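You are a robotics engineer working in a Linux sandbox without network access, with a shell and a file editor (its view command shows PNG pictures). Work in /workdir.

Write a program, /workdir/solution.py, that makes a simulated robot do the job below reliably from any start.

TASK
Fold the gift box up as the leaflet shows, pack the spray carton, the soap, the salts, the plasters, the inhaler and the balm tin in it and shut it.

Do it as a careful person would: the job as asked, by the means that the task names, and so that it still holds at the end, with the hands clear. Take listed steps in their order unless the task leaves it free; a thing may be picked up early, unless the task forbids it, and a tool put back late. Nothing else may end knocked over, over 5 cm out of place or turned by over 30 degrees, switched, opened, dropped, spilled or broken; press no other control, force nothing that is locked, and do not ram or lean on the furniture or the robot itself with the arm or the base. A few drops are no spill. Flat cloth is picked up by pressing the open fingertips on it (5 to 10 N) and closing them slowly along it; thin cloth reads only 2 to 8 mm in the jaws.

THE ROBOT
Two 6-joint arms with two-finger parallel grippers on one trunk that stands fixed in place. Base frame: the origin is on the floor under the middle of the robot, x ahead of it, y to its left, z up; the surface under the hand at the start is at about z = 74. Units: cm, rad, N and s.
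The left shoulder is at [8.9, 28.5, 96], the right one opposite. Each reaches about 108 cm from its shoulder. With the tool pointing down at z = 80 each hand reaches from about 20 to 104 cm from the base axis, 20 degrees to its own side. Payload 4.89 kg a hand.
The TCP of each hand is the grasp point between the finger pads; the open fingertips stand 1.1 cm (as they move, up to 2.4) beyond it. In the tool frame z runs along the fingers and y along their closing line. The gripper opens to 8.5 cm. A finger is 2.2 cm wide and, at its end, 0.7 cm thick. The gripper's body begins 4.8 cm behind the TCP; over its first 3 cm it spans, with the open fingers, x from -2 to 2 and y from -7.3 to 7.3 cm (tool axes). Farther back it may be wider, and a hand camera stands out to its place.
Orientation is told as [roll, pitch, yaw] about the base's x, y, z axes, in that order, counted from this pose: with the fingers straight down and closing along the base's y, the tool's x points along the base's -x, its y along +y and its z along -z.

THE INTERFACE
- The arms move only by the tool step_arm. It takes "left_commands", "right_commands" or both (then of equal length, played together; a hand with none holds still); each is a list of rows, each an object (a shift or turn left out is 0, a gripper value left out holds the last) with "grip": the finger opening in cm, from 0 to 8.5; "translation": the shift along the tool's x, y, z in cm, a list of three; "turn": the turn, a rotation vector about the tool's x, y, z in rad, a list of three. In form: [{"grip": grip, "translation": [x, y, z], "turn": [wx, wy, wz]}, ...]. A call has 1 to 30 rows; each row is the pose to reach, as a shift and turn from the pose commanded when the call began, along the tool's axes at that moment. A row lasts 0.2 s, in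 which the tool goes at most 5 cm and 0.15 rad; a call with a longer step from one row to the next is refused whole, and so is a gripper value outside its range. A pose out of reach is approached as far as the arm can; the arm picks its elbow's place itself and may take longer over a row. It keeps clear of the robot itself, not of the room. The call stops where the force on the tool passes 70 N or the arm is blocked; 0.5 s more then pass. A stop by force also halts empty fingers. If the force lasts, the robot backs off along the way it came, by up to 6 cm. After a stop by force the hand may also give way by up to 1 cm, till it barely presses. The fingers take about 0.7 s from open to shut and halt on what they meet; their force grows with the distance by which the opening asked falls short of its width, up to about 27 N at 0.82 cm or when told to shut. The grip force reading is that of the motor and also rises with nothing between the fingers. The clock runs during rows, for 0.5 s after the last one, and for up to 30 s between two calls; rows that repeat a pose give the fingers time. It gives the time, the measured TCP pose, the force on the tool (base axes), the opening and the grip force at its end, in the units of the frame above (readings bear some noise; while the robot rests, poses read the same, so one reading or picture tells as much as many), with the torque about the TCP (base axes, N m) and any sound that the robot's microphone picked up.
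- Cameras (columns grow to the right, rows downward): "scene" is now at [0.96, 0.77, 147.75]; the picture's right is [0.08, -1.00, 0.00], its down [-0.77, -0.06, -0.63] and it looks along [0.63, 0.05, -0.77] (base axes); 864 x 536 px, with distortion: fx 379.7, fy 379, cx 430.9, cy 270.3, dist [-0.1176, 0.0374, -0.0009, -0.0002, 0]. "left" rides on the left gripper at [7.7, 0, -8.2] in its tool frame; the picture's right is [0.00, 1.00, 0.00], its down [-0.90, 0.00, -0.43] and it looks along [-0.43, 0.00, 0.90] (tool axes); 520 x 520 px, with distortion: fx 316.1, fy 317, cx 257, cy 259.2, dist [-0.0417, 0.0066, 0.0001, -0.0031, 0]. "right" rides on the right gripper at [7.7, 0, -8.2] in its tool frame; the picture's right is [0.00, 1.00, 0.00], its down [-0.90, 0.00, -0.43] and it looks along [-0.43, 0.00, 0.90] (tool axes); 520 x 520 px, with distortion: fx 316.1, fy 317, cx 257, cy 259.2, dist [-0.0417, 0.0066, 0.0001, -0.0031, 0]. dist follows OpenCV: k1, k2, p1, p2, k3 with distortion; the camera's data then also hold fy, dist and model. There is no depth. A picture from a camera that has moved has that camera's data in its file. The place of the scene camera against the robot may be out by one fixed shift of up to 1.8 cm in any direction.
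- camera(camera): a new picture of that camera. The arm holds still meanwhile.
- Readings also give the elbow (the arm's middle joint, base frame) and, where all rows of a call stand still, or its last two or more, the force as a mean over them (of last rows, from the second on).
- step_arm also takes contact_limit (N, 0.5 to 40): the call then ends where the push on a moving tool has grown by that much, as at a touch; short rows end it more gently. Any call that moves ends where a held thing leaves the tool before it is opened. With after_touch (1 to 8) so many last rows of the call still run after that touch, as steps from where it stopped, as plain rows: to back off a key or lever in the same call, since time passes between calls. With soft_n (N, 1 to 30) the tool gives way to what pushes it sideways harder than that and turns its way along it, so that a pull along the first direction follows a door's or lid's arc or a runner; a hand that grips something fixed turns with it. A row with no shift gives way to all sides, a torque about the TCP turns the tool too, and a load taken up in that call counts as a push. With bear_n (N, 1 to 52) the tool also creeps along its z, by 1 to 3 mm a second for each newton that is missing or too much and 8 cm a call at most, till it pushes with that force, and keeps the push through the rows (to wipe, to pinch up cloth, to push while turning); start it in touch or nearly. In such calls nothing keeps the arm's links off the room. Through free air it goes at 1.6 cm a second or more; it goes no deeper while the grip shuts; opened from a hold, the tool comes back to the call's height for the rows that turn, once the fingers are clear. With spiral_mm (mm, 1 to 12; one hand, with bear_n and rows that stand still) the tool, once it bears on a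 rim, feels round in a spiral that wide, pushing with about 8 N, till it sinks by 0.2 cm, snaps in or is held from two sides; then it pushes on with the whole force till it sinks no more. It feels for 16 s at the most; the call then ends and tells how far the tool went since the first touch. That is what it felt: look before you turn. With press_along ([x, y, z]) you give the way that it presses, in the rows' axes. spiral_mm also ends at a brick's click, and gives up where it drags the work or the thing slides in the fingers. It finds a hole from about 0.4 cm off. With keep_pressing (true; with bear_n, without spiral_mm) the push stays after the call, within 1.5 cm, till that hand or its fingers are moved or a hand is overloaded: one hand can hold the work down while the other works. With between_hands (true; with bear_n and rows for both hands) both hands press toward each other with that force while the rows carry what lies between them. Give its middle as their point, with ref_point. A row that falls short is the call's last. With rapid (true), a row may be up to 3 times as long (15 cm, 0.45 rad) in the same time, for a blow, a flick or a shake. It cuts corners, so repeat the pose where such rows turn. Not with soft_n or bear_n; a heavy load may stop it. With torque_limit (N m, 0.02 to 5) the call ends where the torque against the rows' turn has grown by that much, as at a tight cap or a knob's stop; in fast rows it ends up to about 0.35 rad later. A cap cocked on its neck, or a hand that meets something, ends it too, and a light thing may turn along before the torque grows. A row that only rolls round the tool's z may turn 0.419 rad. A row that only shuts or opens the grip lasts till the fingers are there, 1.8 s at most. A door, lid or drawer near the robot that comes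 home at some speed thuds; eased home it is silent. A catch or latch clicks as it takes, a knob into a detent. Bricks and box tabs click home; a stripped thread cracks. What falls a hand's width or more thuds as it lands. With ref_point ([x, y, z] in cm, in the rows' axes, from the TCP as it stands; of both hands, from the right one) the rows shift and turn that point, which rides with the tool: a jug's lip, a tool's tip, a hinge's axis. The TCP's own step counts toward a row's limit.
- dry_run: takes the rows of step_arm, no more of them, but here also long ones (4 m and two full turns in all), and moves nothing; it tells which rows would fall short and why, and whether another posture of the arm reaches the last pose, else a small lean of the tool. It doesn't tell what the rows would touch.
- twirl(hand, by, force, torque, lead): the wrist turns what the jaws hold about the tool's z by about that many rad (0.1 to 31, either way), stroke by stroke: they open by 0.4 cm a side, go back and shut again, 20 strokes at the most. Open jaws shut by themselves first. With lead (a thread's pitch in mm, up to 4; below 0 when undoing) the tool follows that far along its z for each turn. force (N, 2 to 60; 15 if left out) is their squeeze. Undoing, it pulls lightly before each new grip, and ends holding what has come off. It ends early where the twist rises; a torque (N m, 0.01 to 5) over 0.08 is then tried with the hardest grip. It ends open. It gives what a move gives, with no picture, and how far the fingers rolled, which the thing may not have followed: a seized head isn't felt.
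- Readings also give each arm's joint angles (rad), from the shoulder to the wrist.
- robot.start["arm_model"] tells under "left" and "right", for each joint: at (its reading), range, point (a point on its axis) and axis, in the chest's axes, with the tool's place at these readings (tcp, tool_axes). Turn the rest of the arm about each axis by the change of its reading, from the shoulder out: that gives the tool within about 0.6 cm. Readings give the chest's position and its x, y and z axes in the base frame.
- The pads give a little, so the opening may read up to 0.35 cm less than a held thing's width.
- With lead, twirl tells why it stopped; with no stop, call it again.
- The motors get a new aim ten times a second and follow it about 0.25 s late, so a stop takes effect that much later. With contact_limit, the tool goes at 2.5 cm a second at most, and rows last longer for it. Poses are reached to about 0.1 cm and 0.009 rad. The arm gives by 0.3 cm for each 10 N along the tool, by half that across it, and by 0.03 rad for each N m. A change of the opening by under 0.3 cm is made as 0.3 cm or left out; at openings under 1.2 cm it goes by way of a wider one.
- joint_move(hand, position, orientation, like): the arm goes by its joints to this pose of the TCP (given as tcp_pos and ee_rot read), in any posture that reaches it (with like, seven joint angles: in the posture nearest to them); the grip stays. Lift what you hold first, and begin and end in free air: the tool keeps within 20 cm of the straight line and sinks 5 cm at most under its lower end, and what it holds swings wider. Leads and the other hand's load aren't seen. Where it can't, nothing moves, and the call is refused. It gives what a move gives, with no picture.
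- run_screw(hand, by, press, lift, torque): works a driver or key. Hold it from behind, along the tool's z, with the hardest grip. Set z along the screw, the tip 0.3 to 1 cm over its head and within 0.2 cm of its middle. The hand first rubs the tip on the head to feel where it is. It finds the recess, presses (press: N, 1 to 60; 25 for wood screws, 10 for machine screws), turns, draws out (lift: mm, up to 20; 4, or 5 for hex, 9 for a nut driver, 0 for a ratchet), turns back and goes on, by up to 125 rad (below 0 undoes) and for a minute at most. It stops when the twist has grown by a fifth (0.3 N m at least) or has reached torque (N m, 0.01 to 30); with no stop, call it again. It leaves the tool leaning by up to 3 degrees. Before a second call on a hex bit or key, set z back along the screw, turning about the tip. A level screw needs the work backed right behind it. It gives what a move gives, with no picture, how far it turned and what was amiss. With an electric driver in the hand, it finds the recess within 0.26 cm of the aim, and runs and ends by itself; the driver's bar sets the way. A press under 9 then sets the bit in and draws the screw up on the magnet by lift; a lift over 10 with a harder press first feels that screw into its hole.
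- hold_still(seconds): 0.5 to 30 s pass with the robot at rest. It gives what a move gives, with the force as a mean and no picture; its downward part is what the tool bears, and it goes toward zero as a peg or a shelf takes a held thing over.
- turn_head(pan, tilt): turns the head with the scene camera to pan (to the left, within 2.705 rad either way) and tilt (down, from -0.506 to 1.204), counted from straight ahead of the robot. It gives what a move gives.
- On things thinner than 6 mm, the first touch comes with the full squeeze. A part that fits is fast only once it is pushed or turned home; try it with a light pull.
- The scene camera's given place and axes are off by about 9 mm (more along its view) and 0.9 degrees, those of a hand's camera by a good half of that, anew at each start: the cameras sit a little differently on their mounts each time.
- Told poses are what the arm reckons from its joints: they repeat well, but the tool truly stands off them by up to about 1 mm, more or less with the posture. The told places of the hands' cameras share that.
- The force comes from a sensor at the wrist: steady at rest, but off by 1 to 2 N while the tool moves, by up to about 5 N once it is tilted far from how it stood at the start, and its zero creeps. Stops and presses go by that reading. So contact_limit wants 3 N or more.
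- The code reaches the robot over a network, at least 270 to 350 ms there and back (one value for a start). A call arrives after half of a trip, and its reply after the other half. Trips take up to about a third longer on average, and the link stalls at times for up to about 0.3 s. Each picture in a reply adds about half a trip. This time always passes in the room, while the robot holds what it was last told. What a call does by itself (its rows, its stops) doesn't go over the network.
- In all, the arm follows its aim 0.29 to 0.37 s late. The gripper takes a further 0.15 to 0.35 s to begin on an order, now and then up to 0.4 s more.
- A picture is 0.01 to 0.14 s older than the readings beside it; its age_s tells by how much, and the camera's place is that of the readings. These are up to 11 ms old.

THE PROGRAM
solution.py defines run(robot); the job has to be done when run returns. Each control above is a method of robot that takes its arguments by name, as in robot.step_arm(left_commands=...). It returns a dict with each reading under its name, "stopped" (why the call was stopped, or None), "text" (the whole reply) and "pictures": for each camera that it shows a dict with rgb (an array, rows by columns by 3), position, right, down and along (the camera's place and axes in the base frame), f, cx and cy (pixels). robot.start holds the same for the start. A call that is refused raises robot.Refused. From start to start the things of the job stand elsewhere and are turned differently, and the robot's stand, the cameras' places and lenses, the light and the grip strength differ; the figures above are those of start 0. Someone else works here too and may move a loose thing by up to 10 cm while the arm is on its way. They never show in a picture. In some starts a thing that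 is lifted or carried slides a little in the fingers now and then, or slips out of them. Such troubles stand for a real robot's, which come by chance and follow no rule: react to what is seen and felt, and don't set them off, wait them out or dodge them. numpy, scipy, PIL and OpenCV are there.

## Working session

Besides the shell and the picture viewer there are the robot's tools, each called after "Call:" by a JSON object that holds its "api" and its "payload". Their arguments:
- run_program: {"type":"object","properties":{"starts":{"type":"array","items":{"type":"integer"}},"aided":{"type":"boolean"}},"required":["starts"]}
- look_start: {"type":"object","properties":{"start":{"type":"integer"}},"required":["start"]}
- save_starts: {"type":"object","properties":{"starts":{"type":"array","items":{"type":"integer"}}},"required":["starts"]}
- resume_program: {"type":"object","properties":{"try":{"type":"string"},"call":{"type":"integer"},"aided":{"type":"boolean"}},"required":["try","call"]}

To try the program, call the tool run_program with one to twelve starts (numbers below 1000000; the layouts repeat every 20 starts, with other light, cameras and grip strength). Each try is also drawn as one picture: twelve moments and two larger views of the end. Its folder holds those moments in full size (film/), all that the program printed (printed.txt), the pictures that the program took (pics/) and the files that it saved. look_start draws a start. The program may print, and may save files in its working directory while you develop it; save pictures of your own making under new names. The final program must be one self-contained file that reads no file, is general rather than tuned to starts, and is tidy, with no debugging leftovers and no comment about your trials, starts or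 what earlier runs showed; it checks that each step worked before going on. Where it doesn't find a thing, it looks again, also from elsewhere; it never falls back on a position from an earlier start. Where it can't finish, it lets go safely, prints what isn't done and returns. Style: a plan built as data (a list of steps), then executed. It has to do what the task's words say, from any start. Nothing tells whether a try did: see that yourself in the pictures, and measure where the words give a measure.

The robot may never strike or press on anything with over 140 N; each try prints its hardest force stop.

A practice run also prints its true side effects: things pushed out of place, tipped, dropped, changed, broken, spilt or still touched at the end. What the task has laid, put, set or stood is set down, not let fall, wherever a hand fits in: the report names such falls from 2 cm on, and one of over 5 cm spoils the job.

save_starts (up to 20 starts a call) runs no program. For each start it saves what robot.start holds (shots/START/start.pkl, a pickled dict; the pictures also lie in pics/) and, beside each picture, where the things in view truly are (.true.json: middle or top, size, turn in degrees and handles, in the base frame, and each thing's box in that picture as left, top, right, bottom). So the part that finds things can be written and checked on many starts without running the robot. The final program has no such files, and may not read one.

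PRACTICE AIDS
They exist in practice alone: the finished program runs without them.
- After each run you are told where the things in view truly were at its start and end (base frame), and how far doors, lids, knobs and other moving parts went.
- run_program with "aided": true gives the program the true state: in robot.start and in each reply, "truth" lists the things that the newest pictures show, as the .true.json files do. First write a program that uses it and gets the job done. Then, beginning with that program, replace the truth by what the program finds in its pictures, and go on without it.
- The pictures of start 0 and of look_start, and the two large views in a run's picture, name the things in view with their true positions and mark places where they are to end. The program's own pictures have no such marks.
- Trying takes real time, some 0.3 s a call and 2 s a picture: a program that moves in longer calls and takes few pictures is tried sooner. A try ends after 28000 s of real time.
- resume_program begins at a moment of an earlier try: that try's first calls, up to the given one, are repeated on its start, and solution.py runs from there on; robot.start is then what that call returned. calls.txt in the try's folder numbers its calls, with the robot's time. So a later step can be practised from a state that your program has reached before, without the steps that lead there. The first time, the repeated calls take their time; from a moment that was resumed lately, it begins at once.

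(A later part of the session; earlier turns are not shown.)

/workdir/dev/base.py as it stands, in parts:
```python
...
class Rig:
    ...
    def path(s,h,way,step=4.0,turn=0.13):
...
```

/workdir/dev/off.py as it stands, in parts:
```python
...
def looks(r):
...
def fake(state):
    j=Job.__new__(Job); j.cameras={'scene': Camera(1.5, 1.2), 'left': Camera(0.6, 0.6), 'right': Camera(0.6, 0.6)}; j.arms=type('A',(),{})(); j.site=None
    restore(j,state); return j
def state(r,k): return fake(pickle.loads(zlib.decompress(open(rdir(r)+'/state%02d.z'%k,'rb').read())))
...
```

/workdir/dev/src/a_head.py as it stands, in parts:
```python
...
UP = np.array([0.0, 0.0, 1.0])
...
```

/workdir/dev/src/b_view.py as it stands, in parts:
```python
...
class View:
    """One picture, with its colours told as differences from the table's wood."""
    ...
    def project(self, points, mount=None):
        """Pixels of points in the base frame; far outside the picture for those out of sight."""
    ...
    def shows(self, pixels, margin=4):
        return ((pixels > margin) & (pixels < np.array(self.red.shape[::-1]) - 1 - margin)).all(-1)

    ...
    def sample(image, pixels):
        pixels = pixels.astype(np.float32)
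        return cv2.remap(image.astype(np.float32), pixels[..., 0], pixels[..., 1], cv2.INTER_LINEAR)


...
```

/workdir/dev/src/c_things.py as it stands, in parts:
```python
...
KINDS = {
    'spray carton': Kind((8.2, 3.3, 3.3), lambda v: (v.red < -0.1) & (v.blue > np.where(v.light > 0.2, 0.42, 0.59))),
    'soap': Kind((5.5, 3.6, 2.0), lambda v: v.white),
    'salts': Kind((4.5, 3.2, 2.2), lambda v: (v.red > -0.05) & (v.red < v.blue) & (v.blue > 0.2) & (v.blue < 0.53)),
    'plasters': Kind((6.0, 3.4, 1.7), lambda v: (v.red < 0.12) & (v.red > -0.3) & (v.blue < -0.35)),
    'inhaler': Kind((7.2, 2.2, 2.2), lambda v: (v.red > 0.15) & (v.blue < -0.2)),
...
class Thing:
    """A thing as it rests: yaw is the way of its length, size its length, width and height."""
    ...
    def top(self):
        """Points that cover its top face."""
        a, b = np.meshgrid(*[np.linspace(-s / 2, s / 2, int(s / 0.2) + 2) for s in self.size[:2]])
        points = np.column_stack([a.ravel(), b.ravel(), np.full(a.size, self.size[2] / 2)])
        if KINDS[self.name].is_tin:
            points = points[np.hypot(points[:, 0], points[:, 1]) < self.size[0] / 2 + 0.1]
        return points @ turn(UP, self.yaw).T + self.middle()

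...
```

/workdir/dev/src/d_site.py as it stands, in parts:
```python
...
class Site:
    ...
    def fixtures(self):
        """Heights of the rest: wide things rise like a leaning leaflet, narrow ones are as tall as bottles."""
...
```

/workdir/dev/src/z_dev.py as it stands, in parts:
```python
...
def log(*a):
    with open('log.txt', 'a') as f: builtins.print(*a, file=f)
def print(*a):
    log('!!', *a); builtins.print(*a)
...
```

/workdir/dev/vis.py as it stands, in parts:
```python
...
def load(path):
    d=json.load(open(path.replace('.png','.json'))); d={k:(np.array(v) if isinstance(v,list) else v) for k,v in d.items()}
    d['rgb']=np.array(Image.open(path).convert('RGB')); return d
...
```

Call:
{"api": "run_program", "payload": {"starts": [20,21,22,23,24,25], "aided": true}}

```text
start 20: the program ran to its end; ended at 991 s after 422 calls; force stops 0; side effects: none; picture: runs/072_start20/film.png
truly, at the start (base frame, cm): gift box middle [54.3, 14.7, 74.1], turned -172.0 degrees; spray carton middle [39.7, 43.0, 75.6], turned 90.0 degrees; gift box inside top [54.3, 14.5, 74.3], turned -172.0 degrees; soap middle [82.0, 25.3, 75.0], turned -8.0 degrees; salts middle [50.3, -37.2, 75.1], turned -161.0 degrees; plasters middle [45.7, -17.8, 74.8], turned 130.0 degrees; inhaler middle [60.1, -35.5, 75.1], turned -140.0 degrees; balm tin middle [73.9, 22.7, 74.9], turned 73.0 degrees; gift box front wall middle [53.0, 24.2, 74.1], turned to -0.0 degrees (shut 90.0, open 0.0); gift box wall top middle [52.6, 26.9, 74.1], turned to -0.0 degrees (shut 90.0, open 0.0); gift box inner wall middle [52.3, 29.6, 74.1], turned to 0.0 degrees (shut 90.0, open 0.0); box leaflet middle [81.9, -7.6, 87.3], turned -88.0 degrees; gift box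 left front ear middle [64.9, 25.9, 74.1], turned to -0.0 degrees (shut 90.0, open 0.0); gift box left side middle [66.2, 16.3, 74.1], turned to 0.0 degrees (shut 90.0, open 0.0); gift box right front ear middle [41.0, 22.8, 74.1], turned to -0.0 degrees (shut 90.0, open 0.0); gift box right side middle [42.3, 13.1, 74.1], turned to 0.0 degrees (shut 90.0, open 0.0)
truly, at the end (base frame, cm): gift box middle [53.6, 14.4, 74.1], turned -172.0 degrees; gift box inside top [53.6, 14.2, 74.3], turned -172.0 degrees; wooden tray middle [55.0, 61.8, 75.5], turned -90.0 degrees; gift box wall top middle [52.6, 21.2, 79.0], turned to 81.9 degrees (shut 90.0, open 0.0); gift box right back ear middle [47.7, 6.6, 76.6], turned to 89.7 degrees (shut 90.0, open 0.0); gift box front wall middle [52.6, 21.5, 76.6], turned to 89.5 degrees (shut 90.0, open 0.0); gift box inner wall middle [52.7, 20.8, 76.7], turned to 97.2 degrees (shut 90.0, open 0.0); gift box back wall middle [54.7, 7.2, 76.6], turned to 87.6 degrees (shut 90.0, open 0.0); gift box right front ear middle [45.9, 20.2, 76.6], turned to 89.6 degrees (shut 90.0, open 0.0); gift box lid flap middle [52.7, 20.4, 76.3], turned to 84.4 degrees (shut 90.0, open 0.0); yellow sample bottle middle [45.6, -50.0, 77.5], turned -105.0 degrees; purple sample bottle middle [56.6, -49.0, 77.5], turned -78.0 degrees; gift box right lid wing middle [44.8, 12.6, 76.8], turned to 97.9 degrees (shut 90.0, open 0.0); box leaflet middle [81.9, -7.6, 87.3], turned -88.0 degrees; gift box lid middle [53.7, 13.7, 78.6], turned to 95.2 degrees (shut 90.0, open 0.0); gift box right side middle [44.1, 13.0, 76.6], turned to 89.7 degrees (shut 90.0, open 0.0)
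truly, parts that move: gift box front wall turns from 90 (shut) to 0 (open) degrees: -0 at the start, -0 to 91.7 on the way, 89.5 at the end; gift box wall top turns from 90 (shut) to 0 (open) degrees: -0 at the start, -0.4 to 98.2 on the way, 81.9 at the end; gift box inner wall turns from 90 (shut) to 0 (open) degrees: 0 at the start, -0.2 to 109.8 on the way, 97.2 at the end; gift box left front ear turns from 90 (shut) to 0 (open) degrees: -0 at the start, -14.2 to 146.9 on the way, 89.6 at the end; gift box left side turns from 90 (shut) to 0 (open) degrees: 0 at the start, 0 to 141.3 on the way, 88.8 at the end; gift box right front ear turns from 90 (shut) to 0 (open) degrees: -0 at the start, -19.8 to 143.4 on the way, 89.6 at the end; gift box right side turns from 90 (shut) to 0 (open) degrees: 0 at the start, 0 to 143.1 on the way, 89.7 at the end; gift box lid turns from 90 (shut) to 0 (open) degrees: 0 at the start, -0.2 to 95.2 on the way, 95.2 at the end

start 21: the program ran to its end; ended at 1072 s after 446 calls; force stops 0; side effects: none; picture: runs/072_start21/film.png
truly, at the start (base frame, cm): gift box middle [59.9, -1.2, 74.1], turned -163.0 degrees; spray carton middle [58.0, 36.4, 75.6], turned -109.0 degrees; gift box inside top [59.9, -1.3, 74.3], turned -163.0 degrees; soap middle [87.4, 26.8, 75.0], turned -142.0 degrees; salts middle [48.0, -22.1, 75.1], turned 57.0 degrees; plasters middle [83.4, -31.8, 74.8], turned -126.0 degrees; inhaler middle [59.5, -36.6, 75.1], turned 45.0 degrees; balm tin middle [91.9, 35.0, 74.9], turned -91.0 degrees; gift box lid middle [65.3, -19.0, 74.1], turned to -0.0 degrees (shut 90.0, open 0.0); gift box lid flap middle [67.9, -27.2, 74.1], turned to 0.0 degrees (shut 90.0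, open 0.0); gift box right lid wing middle [54.9, -22.5, 74.1], turned to 0.0 degrees (shut 90.0, open 0.0); gift box back wall middle [62.7, -10.3, 74.1], turned to -0.0 degrees (shut 90.0, open 0.0); gift box left lid wing middle [76.0, -16.0, 74.1], turned to 0.0 degrees (shut 90.0, open 0.0); gift box right back ear middle [51.2, -13.8, 74.1], turned to 0.0 degrees (shut 90.0, open 0.0); gift box left back ear middle [74.2, -6.7, 74.1], turned to 0.0 degrees (shut 90.0, open 0.0); gift box right side middle [48.3, -4.7, 74.1], turned to 0.0 degrees (shut 90.0, open 0.0)
truly, at the end (base frame, cm): gift box middle [59.4, -1.7, 74.1], turned -162.0 degrees; gift box inside top [59.4, -1.8, 74.3], turned -162.0 degrees; yellow sample bottle middle [55.6, -50.0, 77.5], turned -105.0 degrees; purple sample bottle middle [66.6, -49.0, 77.5], turned -78.0 degrees; red sample bottle middle [60.6, -57.0, 77.5], turned -87.0 degrees; gift box right back ear middle [54.8, -10.3, 76.6], turned to 89.7 degrees (shut 90.0, open 0.0); gift box wall top middle [57.3, 4.9, 79.0], turned to 81.5 degrees (shut 90.0, open 0.0); gift box front wall middle [57.2, 5.2, 76.6], turned to 89.5 degrees (shut 90.0, open 0.0); gift box inner wall middle [57.4, 4.5, 76.7], turned to 97.7 degrees (shut 90.0, open 0.0); blue sample bottle middle [54.6, -64.0, 77.5], turned -69.0 degrees; gift box back wall middle [61.6, -8.6, 76.6], turned to 87.6 degrees (shut 90.0, open 0.0); gift box lid flap middle [57.5, 4.1, 76.3], turned to 84.3 degrees (shut 90.0, open 0.0); green sample bottle middle [72.6, -58.0, 77.5], turned -96.0 degrees; gift box right lid wing middle [51.0, -4.8, 76.8], turned to 98.4 degrees (shut 90.0, open 0.0); gift box right side middle [50.2, -4.6, 76.6], turned to 89.7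 degrees (shut 90.0, open 0.0); gift box lid middle [59.6, -2.3, 78.6], turned to 95.2 degrees (shut 90.0, open 0.0)
truly, parts that move: gift box lid turns from 90 (shut) to 0 (open) degrees: -0 at the start, -0.2 to 95.2 on the way, 95.2 at the end; gift box lid flap turns from 90 (shut) to 0 (open) degrees: 0 at the start, 0 to 100.5 on the way, 84.3 at the end; gift box right lid wing turns from 90 (shut) to 0 (open) degrees: 0 at the start, 0 to 169.4 on the way, 98.4 at the end; gift box back wall turns from 90 (shut) to 0 (open) degrees: -0 at the start, -0.2 to 87.6 on the way, 87.6 at the end; gift box left lid wing turns from 90 (shut) to 0 (open) degrees: 0 at the start, 0 to 170.7 on the way, 99.1 at the end; gift box right back ear turns from 90 (shut) to 0 (open) degrees: 0 at the start, -21.9 to 145.1 on the way, 89.7 at the end; gift box left back ear turns from 90 (shut) to 0 (open) degrees: 0 at the start, -20.4 to 144.9 on the way, 86 at the end; gift box right side turns from 90 (shut) to 0 (open) degrees: 0 at the start, 0 to 143.9 on the way, 89.7 at the end
pack the salts: it has slipped out of the fingers

start 22: the program ran to its end; ended at 854 s after 365 calls; force stops 0; side effects: none; picture: runs/072_start22/film.png
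truly, at the start (base frame, cm): gift box middle [46.7, -12.5, 74.1], turned 8.0 degrees; spray carton middle [40.3, 25.6, 75.6], turned -11.0 degrees; gift box inside top [46.7, -12.4, 74.3], turned 8.0 degrees; soap middle [39.4, 40.3, 75.0], turned -84.0 degrees; salts middle [61.8, 2.2, 75.1], turned 84.0 degrees; plasters middle [42.9, -36.3, 74.8], turned 16.0 degrees; inhaler middle [60.0, -40.9, 75.1], turned 116.0 degrees; balm tin middle [58.0, 33.4, 74.9], turned -60.0 degrees; purple sample bottle middle [51.6, -49.0, 77.5], turned -78.0 degrees; gift box right front ear middle [60.0, -20.6, 74.1], turned to -0.0 degrees (shut 90.0, open 0.0); gift box inner wall middle [48.8, -27.4, 74.1], turned to 0.0 degrees (shut 90.0, open 0.0); green sample bottle middle [57.6, -58.0, 77.5], turned -96.0 degrees; gift box wall top middle [48.4, -24.7, 74.1], turned to -0.0 degrees (shut 90.0, open 0.0); gift box front wall middle [48.0, -22.0, 74.1], turned to -0.0 degrees (shut 90.0, open 0.0); yellow sample bottle middle [40.6, -50.0, 77.5], turned -105.0 degrees; red sample bottle middle [45.6, -57.0, 77.5], turned -87.0 degrees
truly, at the end (base frame, cm): gift box middle [47.2, -12.4, 74.1], turned 7.0 degrees; spray carton middle [40.3, 25.6, 75.6], turned -11.0 degrees; gift box inside top [47.1, -12.2, 74.3], turned 7.0 degrees; soap middle [59.6, 3.0, 75.0], turned -22.0 degrees; salts middle [60.6, 24.1, 75.1], turned 90.0 degrees; plasters middle [42.9, -36.3, 74.8], turned 16.0 degrees; inhaler middle [60.0, -40.9, 75.1], turned 116.0 degrees; balm tin middle [58.0, 33.4, 74.9], turned -60.0 degrees; gift box right lid wing middle [54.1, 3.8, 82.8], turned to 100.5 degrees (shut 90.0, open 0.0); gift box right back ear middle [53.3, -4.6, 76.6],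 turned to 86.9 degrees (shut 90.0, open 0.0); gift box lid middle [45.2, 3.7, 81.3], turned to 3.6 degrees (shut 90.0, open 0.0); gift box lid flap middle [44.6, 8.6, 87.5], turned to 52.2 degrees (shut 90.0, open 0.0); gift box right side middle [56.8, -11.2, 76.6], turned to 88.8 degrees (shut 90.0, open 0.0); gift box back wall middle [46.0, -3.3, 75.6], turned to 36.3 degrees (shut 90.0, open 0.0); box leaflet middle [80.4, -1.5, 87.3], turned -90.0 degrees; yellow sample bottle middle [40.6, -50.0, 77.5], turned -105.0 degrees
truly, parts that move: gift box right front ear turns from 90 (shut) to 0 (open) degrees: -0 at the start, -18.9 to 145.3 on the way, 89.6 at the end; gift box inner wall turns from 90 (shut) to 0 (open) degrees: 0 at the start, 0 to 109.2 on the way, 98.2 at the end; gift box wall top turns from 90 (shut) to 0 (open) degrees: -0 at the start, -0.3 to 97.6 on the way, 80.9 at the end; gift box front wall turns from 90 (shut) to 0 (open) degrees: -0 at the start, -0 to 90.9 on the way, 89.5 at the end; gift box lid turns from 90 (shut) to 0 (open) degrees: 0 at the start, -0.2 to 14.2 on the way, 3.6 at the end; gift box lid flap turns from 90 (shut) to 0 (open) degrees: 0 at the start, 0 to 97.8 on the way, 52.2 at the end; gift box right lid wing turns from 90 (shut) to 0 (open) degrees: 0 at the start, 0 to 172 on the way, 100.5 at the end; gift box left lid wing turns from 90 (shut) to 0 (open) degrees: 0 at the start, 0 to 171.3 on the way, 100 at the end
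pack the soap: it has slipped out of the fingers
pack the soap: the box is not where or as it should be
pack the soap: the fingers have not closed on the middle of the soap
pack the soap: there is no room for the fingers round the soap
pack the soap: there is no room for the fingers round the soap
Not done: pack the soap; pack the balm tin; pack the inhaler; pack the plasters; pack the salts; pack the spray carton; shut the lid

start 23: the program ran to its end; ended at 1012 s after 422 calls; force stops 0; side effects: none; picture: runs/072_start23/film.png
truly, at the start (base frame, cm): gift box middle [51.9, -7.5, 74.1], turned 11.0 degrees; spray carton middle [49.5, 38.5, 75.6], turned 45.0 degrees; gift box inside top [51.9, -7.3, 74.3], turned 11.0 degrees; soap middle [61.7, 22.3, 75.0], turned -53.0 degrees; salts middle [58.3, -38.5, 75.1], turned 76.0 degrees; plasters middle [72.2, -27.5, 74.8], turned -103.0 degrees; inhaler middle [51.7, -34.2, 75.1], turned -84.0 degrees; balm tin middle [65.1, 14.7, 74.9], turned 8.0 degrees; gift box right lid wing middle [59.0, 13.2, 74.1], turned to 0.0 degrees (shut 90.0, open 0.0); gift box lid middle [48.3, 10.8, 74.1], turned to 0.0 degrees (shut 90.0, open 0.0); gift box lid flap middle [46.6, 19.2, 74.1], turned to 0.0 degrees (shut 90.0, open 0.0); gift box inner wall middle [54.8, -22.2, 74.1], turned to 0.0 degrees (shut 90.0, open 0.0); gift box wall top middle [54.3, -19.5, 74.1], turned to -0.0 degrees (shut 90.0, open 0.0); gift box right back ear middle [61.9, 4.2, 74.1], turned to 0.0 degrees (shut 90.0, open 0.0); gift box back wall middle [50.0, 1.9, 74.1], turned to -0.0 degrees (shut 90.0, open 0.0); purple sample bottle middle [56.6, -49.0, 77.5], turned -78.0 degrees
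truly, at the end (base frame, cm): gift box middle [52.4, -7.3, 74.1], turned 10.0 degrees; spray carton middle [49.8, -3.8, 75.9], turned 11.0 degrees; gift box inside top [52.3, -7.2, 74.3], turned 10.0 degrees; soap middle [51.4, -7.7, 75.3], turned 11.0 degrees; salts middle [56.4, -3.4, 75.4], turned 100.0 degrees; plasters middle [57.5, -7.8, 75.1], turned -169.0 degrees; inhaler middle [50.8, -11.7, 75.4], turned 10.0 degrees; balm tin middle [46.4, -8.8, 75.2], turned 20.0 degrees; yellow sample bottle middle [45.6, -50.0, 77.5], turned -105.0 degrees; purple sample bottle middle [56.6, -49.0, 77.5], turned -78.0 degrees; red sample bottle middle [50.6, -57.0, 77.5], turned -87.0 degrees; blue sample bottle middle [44.6, -64.0, 77.5], turned -69.0 degrees; green sample bottle middle [62.6, -58.0, 77.5], turned -96.0 degrees; gift box left front ear middle [47.0, -15.3, 76.6], turned to 89.6 degrees (shut 90.0, open 0.0); gift box wall top middle [53.6, -14.1, 79.0], turned to 82.7 degrees (shut 90.0, open 0.0); gift box back wall middle [51.0, -0.2, 76.6], turned to 87.6 degrees (shut 90.0, open 0.0)
truly, parts that move: gift box right lid wing turns from 90 (shut) to 0 (open) degrees: 0 at the start, 0 to 171.9 on the way, 99.5 at the end; gift box lid turns from 90 (shut) to 0 (open) degrees: 0 at the start, -0.2 to 94.8 on the way, 94.8 at the end; gift box lid flap turns from 90 (shut) to 0 (open) degrees: 0 at the start, 0 to 99.5 on the way, 83.3 at the end; gift box inner wall turns from 90 (shut) to 0 (open) degrees: 0 at the start, -0.2 to 110.1 on the way, 97.8 at the end; gift box wall top turns from 90 (shut) to 0 (open) degrees: -0 at the start, -0.6 to 98.3 on the way, 82.7 at the end; gift box right back ear turns from 90 (shut) to 0 (open) degrees: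 0 at the start, -19.8 to 144.5 on the way, 86.2 at the end; gift box back wall turns from 90 (shut) to 0 (open) degrees: -0 at the start, -0.2 to 87.6 on the way, 87.6 at the end; gift box front wall turns from 90 (shut) to 0 (open) degrees: -0 at the start, -0 to 91.5 on the way, 89.5 at the end

start 24: the program ran to its end; ended at 965 s after 402 calls; force stops 0; side effects: none; picture: runs/072_start24/film.png
truly, at the start (base frame, cm): gift box middle [57.6, 3.5, 74.1], turned 147.0 degrees; spray carton middle [82.9, 22.8, 75.6], turned 41.0 degrees; gift box inside top [57.5, 3.3, 74.3], turned 147.0 degrees; soap middle [55.5, 27.3, 75.0], turned 142.0 degrees; salts middle [55.3, -32.1, 75.1], turned 104.0 degrees; plasters middle [74.8, -33.7, 74.8], turned 4.0 degrees; inhaler middle [85.9, -34.1, 75.1], turned -51.0 degrees; balm tin middle [69.7, 29.7, 74.9], turned 76.0 degrees; gift box right front ear middle [52.8, 18.2, 74.1], turned to -0.0 degrees (shut 90.0, open 0.0); gift box right side middle [47.5, 10.0, 74.1], turned to 0.0 degrees (shut 90.0, open 0.0); gift box front wall middle [62.8, 11.5, 74.1], turned to -0.0 degrees (shut 90.0, open 0.0); gift box wall top middle [64.3, 13.8, 74.1], turned to -0.0 degrees (shut 90.0, open 0.0); gift box inner wall middle [65.8, 16.1, 74.1], turned to -0.0 degrees (shut 90.0, open 0.0); gift box left lid wing middle [56.6, -18.4, 74.1], turned to 0.0 degrees (shut 90.0, open 0.0); gift box right back ear middle [42.3, 2.0, 74.1], turned to 0.0 degrees (shut 90.0, open 0.0); purple sample bottle middle [61.6, -54.0, 77.5], turned -78.0 degrees
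truly, at the end (base frame, cm): gift box middle [58.3, 3.6, 74.1], turned 148.0 degrees; gift box inside top [58.2, 3.4, 74.3], turned 148.0 degrees; wooden tray middle [60.0, 56.8, 75.5], turned -90.0 degrees; yellow sample bottle middle [50.6, -55.0, 77.5], turned -105.0 degrees; purple sample bottle middle [61.6, -54.0, 77.5], turned -78.0 degrees; gift box back wall middle [54.4, -2.6, 76.6], turned to 87.6 degrees (shut 90.0, open 0.0); gift box wall top middle [61.9, 9.4, 79.0], turned to 80.8 degrees (shut 90.0, open 0.0); gift box right side middle [50.1, 8.7, 76.6], turned to 89.7 degrees (shut 90.0, open 0.0); gift box right lid wing middle [50.4, 7.9, 76.8], turned to 98.1 degrees (shut 90.0, open 0.0); gift box front wall middle [62.1, 9.7, 76.6], turned to 89.5 degrees (shut 90.0, open 0.0); gift box inner wall middle [61.7, 9.1, 76.7], turned to 98.2 degrees (shut 90.0, open 0.0); gift box lid flap middle [61.5, 8.7, 76.3], turned to 84.4 degrees (shut 90.0, open 0.0); red sample bottle middle [55.6, -62.0, 77.5], turned -87.0 degrees; gift box left lid wing middle [65.6, -1.5, 76.8], turned to 99.0 degrees (shut 90.0, open 0.0); gift box left side middle [66.5, -1.5, 76.6], turned to 89.7 degrees (shut 90.0, open 0.0); gift box lid middle [57.9, 3.0, 78.6], turned to 95.2 degrees (shut 90.0, open 0.0)
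truly, parts that move: gift box right front ear turns from 90 (shut) to 0 (open) degrees: -0 at the start, -12.9 to 145 on the way, 89.6 at the end; gift box right side turns from 90 (shut) to 0 (open) degrees: 0 at the start, 0 to 140.7 on the way, 89.7 at the end; gift box front wall turns from 90 (shut) to 0 (open) degrees: -0 at the start, -0 to 91.5 on the way, 89.5 at the end; gift box wall top turns from 90 (shut) to 0 (open) degrees: -0 at the start, -0.3 to 97.6 on the way, 80.8 at the end; gift box inner wall turns from 90 (shut) to 0 (open) degrees: -0 at the start, -0 to 110 on the way, 98.2 at the end; gift box left lid wing turns from 90 (shut) to 0 (open) degrees: 0 at the start, 0 to 170.8 on the way, 99 at the end; gift box right back ear turns from 90 (shut) to 0 (open) degrees: 0 at the start, -12.9 to 146.8 on the way, 87.2 at the end; gift box lid turns from 90 (shut) to 0 (open) degrees: -0 at the start, -0.2 to 95.2 on the way, 95.2 at the end

start 25: the program ran to its end; ended at 1004 s after 408 calls; force stops 0; side effects: none; picture: runs/072_start25/film.png
truly, at the start (base frame, cm): gift box middle [64.8, -3.0, 74.1], turned 170.0 degrees; spray carton middle [57.2, 33.1, 75.6], turned 106.0 degrees; gift box inside top [64.8, -3.2, 74.3], turned 170.0 degrees; soap middle [56.9, 23.4, 75.0], turned -94.0 degrees; salts middle [44.5, -30.9, 75.1], turned 113.0 degrees; plasters middle [61.5, -39.5, 74.8], turned 21.0 degrees; inhaler middle [46.9, -39.6, 75.1], turned 39.0 degrees; balm tin middle [81.8, 23.7, 74.9], turned -6.0 degrees; gift box lid flap middle [60.2, -29.9, 74.1], turned to 0.0 degrees (shut 90.0, open 0.0); gift box right front ear middle [54.6, 8.6, 74.1], turned to -0.0 degrees (shut 90.0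, open 0.0); gift box inner wall middle [67.3, 11.8, 74.1], turned to -0.0 degrees (shut 90.0, open 0.0); gift box wall top middle [66.9, 9.1, 74.1], turned to -0.0 degrees (shut 90.0, open 0.0); gift box lid middle [61.6, -21.4, 74.1], turned to -0.0 degrees (shut 90.0, open 0.0); gift box front wall middle [66.4, 6.4, 74.1], turned to -0.0 degrees (shut 90.0, open 0.0); gift box right side middle [52.9, -1.0, 74.1], turned to 0.0 degrees (shut 90.0, open 0.0); gift box right lid wing middle [50.7, -19.8, 74.1], turned to 0.0 degrees (shut 90.0, open 0.0)
truly, at the end (base frame, cm): gift box middle [63.1, -1.7, 74.1], turned 171.0 degrees; gift box inside top [63.1, -1.9, 74.3], turned 171.0 degrees; wooden tray middle [60.0, 51.8, 75.5], turned -90.0 degrees; purple sample bottle middle [61.6, -59.0, 77.5], turned -78.0 degrees; yellow sample bottle middle [50.6, -60.0, 77.5], turned -105.0 degrees; gift box right front ear middle [57.5, 6.1, 76.6], turned to 89.6 degrees (shut 90.0, open 0.0); gift box wall top middle [64.2, 5.0, 79.0], turned to 81.6 degrees (shut 90.0, open 0.0); gift box back wall middle [62.0, -8.9, 76.6], turned to 87.6 degrees (shut 90.0, open 0.0); gift box front wall middle [64.2, 5.4, 76.6], turned to 89.6 degrees (shut 90.0, open 0.0); gift box inner wall middle [64.1, 4.7, 76.7], turned to 98.8 degrees (shut 90.0, open 0.0); gift box lid flap middle [64.0, 4.3, 76.5], turned to 83.4 degrees (shut 90.0, open 0.0); red sample bottle middle [55.6, -67.0, 77.5], turned -87.0 degrees; box leaflet middle [88.8, -17.9, 87.3], turned -94.0 degrees; gift box lid middle [63.0, -2.4, 78.7], turned to 94.7 degrees (shut 90.0, open 0.0); gift box right side middle [53.5, -0.2, 76.6], turned to 89.6 degrees (shut 90.0, open 0.0); gift box right lid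 wing middle [54.2, -0.8, 76.9], turned to 99.7 degrees (shut 90.0, open 0.0)
truly, parts that move: gift box lid flap turns from 90 (shut) to 0 (open) degrees: 0 at the start, 0 to 100.5 on the way, 83.4 at the end; gift box right front ear turns from 90 (shut) to 0 (open) degrees: -0 at the start, -23 to 142.7 on the way, 89.6 at the end; gift box inner wall turns from 90 (shut) to 0 (open) degrees: -0 at the start, -0.1 to 109.3 on the way, 98.8 at the end; gift box wall top turns from 90 (shut) to 0 (open) degrees: -0 at the start, -0.4 to 97.8 on the way, 81.6 at the end; gift box lid turns from 90 (shut) to 0 (open) degrees: -0 at the start, -0.2 to 94.7 on the way, 94.7 at the end; gift box front wall turns from 90 (shut) to 0 (open) degrees: -0 at the start, -0 to 90.9 on the way, 89.6 at the end; gift box right side turns from 90 (shut) to 0 (open) degrees: 0 at the start, 0 to 144.3 on the way, 89.6 at the end; gift box right lid wing turns from 90 (shut) to 0 (open) degrees: 0 at the start, 0 to 171.1 on the way, 99.7 at the end
```

```bash
cd /workdir/dev; ./sm 6 | cut -c1-220
```

```text
== 072_start20
  table 74.00 err 0.11 0.10 -0.1  [
  18@290 seat 301 soap 0.15 [ 0.39 -0.02  0.39] tilt 2
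  angles 84 84 86 85 87 89 84 85 50 sq5 105 98 52 38 6@5.1 89 90 72 | last 24@396
== 072_start21
  table 73.94 err -0.07 -0.00 0.3  
  22@374 stop 383 stopped in row 3 (right hand): the held thing left the tool; the commanded pose is now the 
  22@374 !! pack the salts: it has slipped out of the fingers 
  24@420 pic 422 ok 144 1 err -0.01 0.02 0.3 wt 95/81
  angles 85 86 85 86 88 88 85 86 50 sq7 100 100 54 38 10@5.2 89 91 72 | last 24@420
== 072_start22
  table 73.99 err 0.02 -0.05 -0.3  
  18@292 stop 303 stopped in row 25 (left hand): the held thing left the tool; the commanded pose is now the 
  18@292 !! pack the soap: it has slipped out of the fingers 
  18@292 pic 311 LOST 40 27 err -0.03 0.05 -0.0 lid 0/4
  18@292 into 314 3.1s 
  18@292 soap [23.   -3.16  2.3 ] y-10 h2.0 s0.29 room -1.00 true [16.35  6.01  1.01] y-30 t0 unseen set() 
  18@292 drag 317 left [25.98 -3.55  6.75] [-13.38   4.4    4.5 ] 
  18@292 pic 321 LOST 1 2 err -0.21 0.23 -0.2 lid 0/4
  18@292 pic 324 LOST 0 0 err -0.21 0.23 -0.2 lid 0/4
  18@292 pic 327 LOST 0 0 err -0.21 0.23 -0.2 lid 0/4
  18@292 !! pack the soap: the box is not where or as it should be 
  18@292 !! pack the soap: the fingers have not closed on the middle of the soap 
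  18@292 !! pack the soap: there is no room for the fingers round the soap 
  18@292 !! pack the soap: there is no room for the fingers round the soap 
  18@292 !! Not done: pack the soap; pack the balm tin; pack the inhaler; pack the plasters; pack the salts; pack the spray carton; shut the lid 
  angles 86 85 86 89 89 89 85 86 50 sq4 105 102 52 38 | last 18@292
== 072_start23
  table 74.00 err -0.05 0.04 0.3  [
  angles 84 85 86 87 90 88 85 85 50 sq8 100 100 53 38 10@5.2 89 91 72 | last 24@395
== 072_start24
  table 74.00 err -0.09 -0.13 0.1  
  angles 83 87 86 87 88 88 87 83 49 sq4 100 98 52 38 6@5.2 89 91 86 | last 24@376
== 072_start25
  table 73.95 err 0.15 -0.03 -0.1  
  23@365 pic 377 ok 69 12 err 0.43 -0.05 -0.2 wt 87/80
  angles 85 86 89 85 86 88 85 86 49 sq4 101 101 53 38 12@5.3 89 90 72 | last 24@382
```

```bash
cd /workdir/dev; sed -n '/^18 pack/,$p' ../runs/072_start22/log.txt | cut -c1-170; ./lk 072_start22 294:370 5 0.5; cat lk
```

```text
18 pack the soap: call 292 t 714
   seat 301 soap 0.00 [ 0.03 -0.   -0.02] tilt 0
   stop 303 stopped in row 25 (left hand): the held thing left the tool; the commanded pose is now the
!! pack the soap: it has slipped out of the fingers
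   pic 309 ok 52 5 err -0.03 0.05 -0.0 wt 87/81
   pic 311 LOST 40 27 err -0.03 0.05 -0.0 lid 0/4
   pic 314 ok 93 13 err -0.21 0.23 -0.2 lid 0/4
   into 314 3.1s 
      soap [23.   -3.16  2.3 ] y-10 h2.0 s0.29 room -1.00 true [16.35  6.01  1.01] y-30 t0 unseen set()
   drag 317 left [25.98 -3.55  6.75] [-13.38   4.4    4.5 ]
   pic 321 LOST 1 2 err -0.21 0.23 -0.2 lid 0/4
   pic 324 LOST 0 0 err -0.21 0.23 -0.2 lid 0/4
   pic 327 LOST 0 0 err -0.21 0.23 -0.2 lid 0/4
!! pack the soap: the box is not where or as it should be
!! pack the soap: the fingers have not closed on the middle of the soap
!! pack the soap: there is no room for the fingers round the soap
!! pack the soap: there is no room for the fingers round the soap
!! Not done: pack the soap; pack the balm tin; pack the inhaler; pack the plasters; pack the salts; pack the spray carton; shut the lid
[295, 297, 301, 309, 311, 312, 314, 321, 322, 324, 325, 327, 328, 334, 336, 347, 349, 351, 357, 359, 361]
#!/usr/bin/env python3
import sys; sys.path.insert(0,'/workdir/dev')
from off import *
# lk run calls|a:b [cols] [scale]
L=looks(sys.argv[1])
if ':' in sys.argv[2]: a,b=map(int,sys.argv[2].split(':')); L=[l for l in L if a<=l['call']<=b]
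else: L=[l for l in L if str(l['call']) in sys.argv[2].split(',')]
ims=[]
for l in L:
    im=(255*(l['pic']['rgb']/255.)**0.8).astype(np.uint8)
    if im.shape[1]>520: im=np.ascontiguousarray(im[8:528,172:692])
    cv2.putText(im,'%d %s'%(l['call'],l['camera']),(4,16),0,0.6,(255,255,255),2); ims.append(im)
sheet(ims,int(sys.argv[3]) if len(sys.argv)>3 else 3,'/tmp/a.png',float(sys.argv[4]) if len(sys.argv)>4 else 1); print([l['call'] for l in L])
```

View /tmp/a.png

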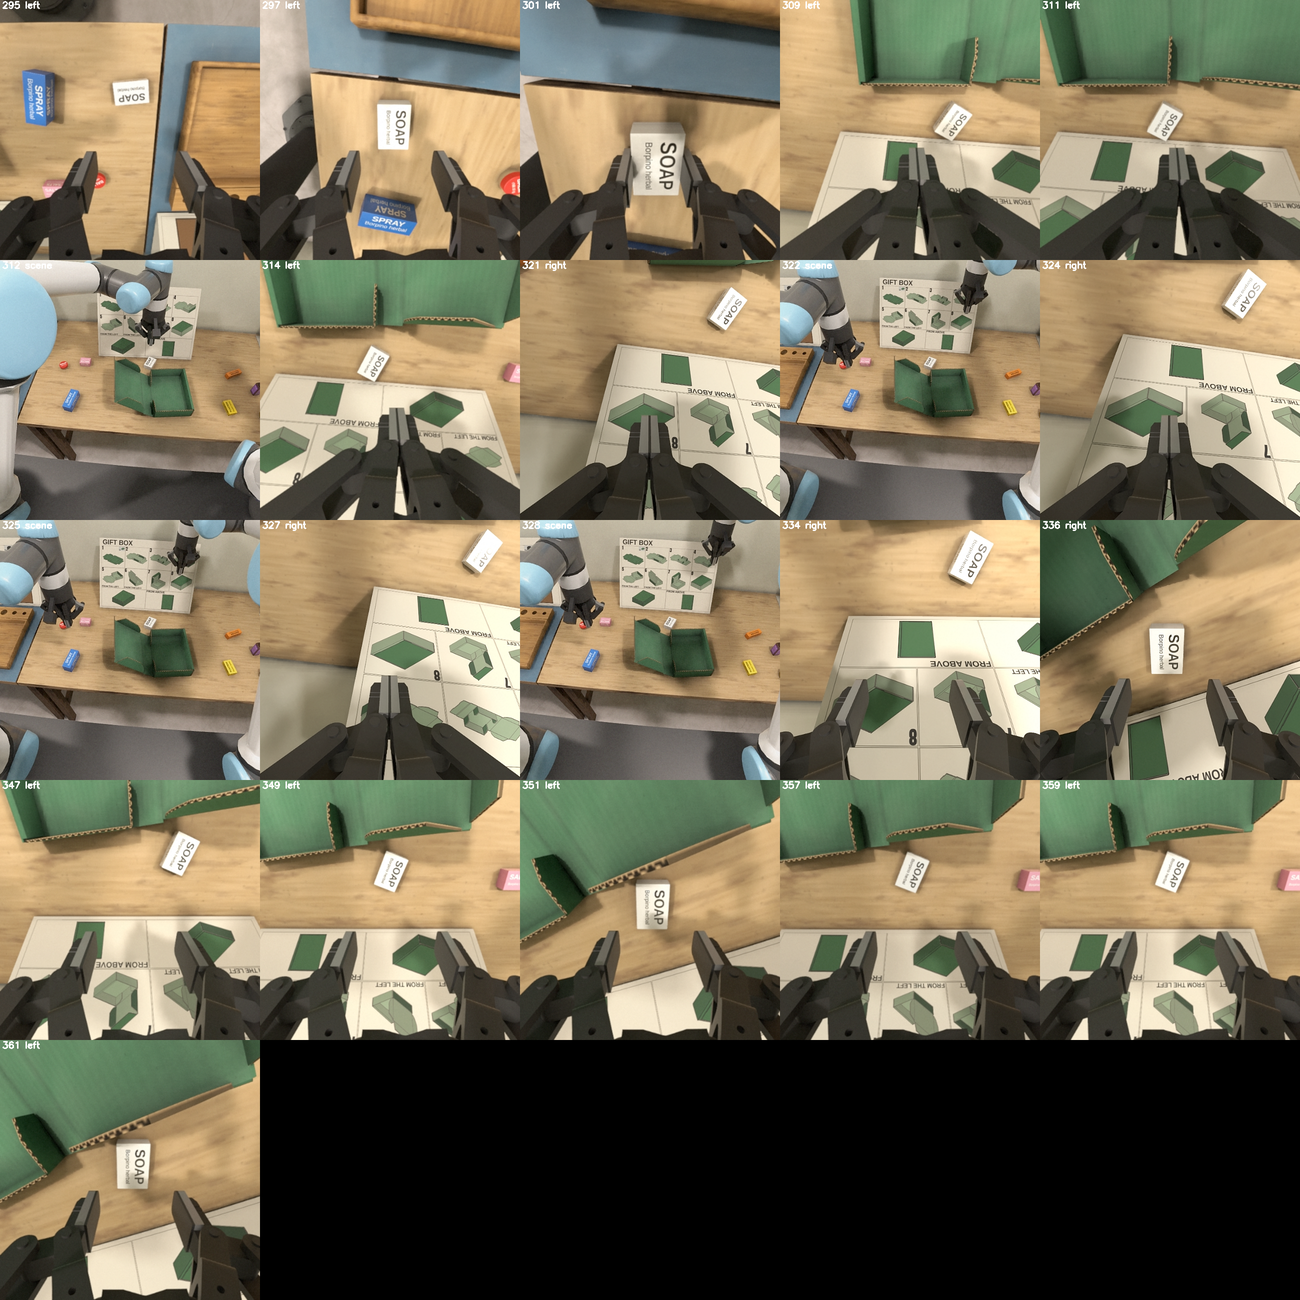

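```bash
cd /workdir/dev; cat off.py | head -60; cat > t_moved.py <<'E'
import glob,pickle,numpy as np,os,re
N=['spray carton','soap','salts','plasters','inhaler','balm tin']
n=0
for d in sorted(glob.glob('/workdir/runs/0[4-9]*')):
    if not os.path.exists(d+'/looks.pkl'): continue
    L=[]
    with open(d+'/looks.pkl','rb') as f:
        while True:
            try: L.append(pickle.load(f))
            except Exception: break
    if not L or L[0]['call']>3 or L[-1]['call']<280: continue
    n+=1; log=open(d+'/log.txt').read(); seats={}
    for m in re.finditer(r'seat (\d+) (\w+)',log): seats.setdefault(m[2][:4],[]).append(int(m[1]))
    out=[]
    for name in N:
        last=None
        for l in L:
            t=l['truth'].get(name)
            if not t: continue
            c=np.array(t['centre'])
            if last is not None and np.linalg.norm(c-last[0])>2.5 and abs(c[2]-last[0][2])<0.2 and not any(last[1]<=s<=l['call'] for s in seats.get(name[:4],[])):
                out.append('%s %d-%d %s->%s'%(name[:5],last[1],l['call'],last[0][:2].round(0),(c-last[0])[:2].round(1)))
            last=c,l['call']
    sl=len(re.findall('slipped out',log))
    if out or sl: print(d.split('/')[-1],'slips',sl,*out)
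print(n)
E
python3 t_moved.py
```

```text
import sys,pickle,json,time,glob,zlib
for f in sorted(glob.glob('/workdir/dev/src/[a-j]_*.py')): exec(compile(open(f).read(),f,'exec'))
_z=open('/workdir/dev/src/z_dev.py').read(); exec(_z[_z.index('def true_box'):_z.index('_follow =')]); exec(_z[_z.index('def restore'):_z.index('_init =')])
from vis import load,sheet
np.set_printoptions(suppress=True,precision=2,linewidth=200)
D=type('D',(),dict(truth={},calls=0))
def rdir(r): return sorted(glob.glob('/workdir/runs/%s*'%r),key=len)[0]
def looks(r):
    out=[]
    with open(rdir(r)+'/looks.pkl','rb') as f:
        while True:
            try: out.append(pickle.load(f))
            except EOFError: break
    fs=sorted(glob.glob(rdir(r)+'/pics/*.png'),key=lambda f:int(f.split('/')[-1].split('_')[0]))[-len(out):]
    for l,f in zip(out,fs): assert l['camera'] in f; l['pic']=load(f)
    return out
def fake(state):
    j=Job.__new__(Job); j.cameras={'scene': Camera(1.5, 1.2), 'left': Camera(0.6, 0.6), 'right': Camera(0.6, 0.6)}; j.arms=type('A',(),{})(); j.site=None
    restore(j,state); return j
def state(r,k): return fake(pickle.loads(zlib.decompress(open(rdir(r)+'/state%02d.z'%k,'rb').read())))
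def overlay(pic,view,box=None,edges=None,things=(),text='',s=1):
    im=cv2.resize((255*(pic['rgb']/255.)**0.8).astype(np.uint8),None,fx=s,fy=s,interpolation=cv2.INTER_CUBIC)
    P=lambda p:np.round(((p+0.5)*s-0.5)*16).astype(np.int32)
    if box:
        for f in box.faces():
            q=view.project(np.vstack([np.linspace(a,b,8) for a,b in zip(f,np.roll(f,-1,0))]))
            for a,b in zip(q,q[1:]):
                if min(a.min(),b.min())>-900: cv2.line(im,P(a),P(b),(255,0,255),1,cv2.LINE_AA,4)
    if edges:
        for p in edges.target: cv2.circle(im,P(p),24,(255,255,0),-1,cv2.LINE_AA,4)
        for p in edges.missed if hasattr(edges,'missed') else (): cv2.circle(im,P(p),24,(255,0,0),-1,cv2.LINE_AA,4)
    for t in things:
        c=t if isinstance(t,np.ndarray) else t.painted()
        cv2.polylines(im,[P(cv2.convexHull(view.project(c).astype(np.float32))[:,0])],True,(0,255,255),1,cv2.LINE_AA,4)
    cv2.putText(im,text,(4,14),0,0.45,(255,255,255),1); return im
042_start2 slips 0 inhal 302-312 [ 60. -41.]->[-2.5 -7. ]
042_start5 slips 0 soap 287-293 [62. -1.]->[ 6.7 23. ] balm  287-293 [57. -1.]->[ 6.6 23.3]
044_start8 slips 0 spray 333-343 [61. 40.]->[-5.  -1.4]
047_start13 slips 1
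056_start6 slips 1
060_start14 slips 0 balm  376-386 [40. 31.]->[-5.7  0.5]
063_start17 slips 3
063_start18 slips 0 balm  301-311 [88. 33.]->[-9.8  1.3]
063_start19 slips 1
072_start21 slips 1
072_start22 slips 1 soap 336-347 [62. -4.]->[-2.9  7.3]
34
```

```bash
cd /workdir/dev; cat > t_white.py <<'E'
from off import *
for r in ['072_start22','072_start20','072_start21','072_start23','072_start24','072_start25','063_start13','063_start17']:
    L=looks(r); S=[];F=[]
    j0=state(r,18); fx=j0.site.fixtures()
    pts=j0.site.grid.points[(fx>4)&(fx<9)&(abs(j0.site.grid.points[...,1]-j0.box.y)<25)&(j0.site.grid.points[...,0]>j0.box.x)]+UP*3
    for l in L[8:]:
        if l['camera']=='scene': continue
        j=fake(l['state']); v=View(l['pic'],j.cameras[l['camera']]); t=l['truth'].get('soap')
        def med(p):
            px=v.project(p); px=px[v.shows(px)&(px[:,1]<290)]
            if len(px)<30: return None
            w=v.sample(v.white,px[None])[0]>0.9
            if w.sum()<30: return None
            return [np.median(v.sample(i,px[None])[0][w]) for i in (v.red,v.blue,v.light)]
        if t and t['centre'][2]<75.1:
            m=med(Thing('soap',*t['centre'][:2],t['yaw'],74,KINDS['soap'].size).top())
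            if m: S.append(m)
        m=med(pts)
        if m: F.append(m)
    q=lambda a:np.percentile(a,[10,50,90],axis=0).T.round(2).tolist() if len(a) else None
    print(r,'soap',q(S),'leaf',q(F))
E
python3 t_white.py
```

```text
072_start22 soap [[-0.22, -0.22, -0.19], [0.31, 0.36, 0.38], [0.47, 0.55, 0.65]] leaf [[-0.16, -0.15, -0.14], [0.23, 0.24, 0.25], [0.21, 0.29, 0.4]]
072_start20 soap [[-0.18, -0.17, -0.17], [0.29, 0.29, 0.31], [0.44, 0.44, 0.47]] leaf [[-0.18, -0.15, -0.15], [0.22, 0.24, 0.26], [-0.04, 0.35, 0.45]]
072_start21 soap [[-0.18, -0.17, -0.17], [0.29, 0.29, 0.29], [0.42, 0.47, 0.49]] leaf [[-0.16, -0.14, -0.14], [0.22, 0.23, 0.24], [0.04, 0.37, 0.48]]
072_start23 soap [[-0.18, -0.18, -0.17], [0.29, 0.31, 0.32], [0.41, 0.46, 0.52]] leaf [[-0.15, -0.15, -0.14], [0.23, 0.24, 0.26], [0.33, 0.41, 0.49]]
072_start24 soap [[-0.16, -0.16, -0.14], [0.24, 0.25, 0.27], [0.32, 0.38, 0.44]] leaf [[-0.15, -0.15, -0.14], [0.21, 0.22, 0.25], [0.14, 0.35, 0.52]]
072_start25 soap [[-0.19, -0.17, -0.17], [0.3, 0.33, 0.34], [0.35, 0.42, 0.48]] leaf [[-0.17, -0.17, -0.17], [0.24, 0.25, 0.26], [0.32, 0.48, 0.63]]
063_start13 soap [[-0.17, -0.17, -0.17], [0.3, 0.3, 0.31], [0.44, 0.49, 0.49]] leaf [[-0.16, -0.15, -0.14], [0.24, 0.24, 0.26], [0.34, 0.42, 0.52]]
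063_start17 soap [[-0.19, -0.18, -0.16], [0.25, 0.29, 0.3], [0.19, 0.45, 0.47]] leaf [[-0.15, -0.15, -0.15], [0.23, 0.24, 0.25], [0.22, 0.27, 0.42]]
```

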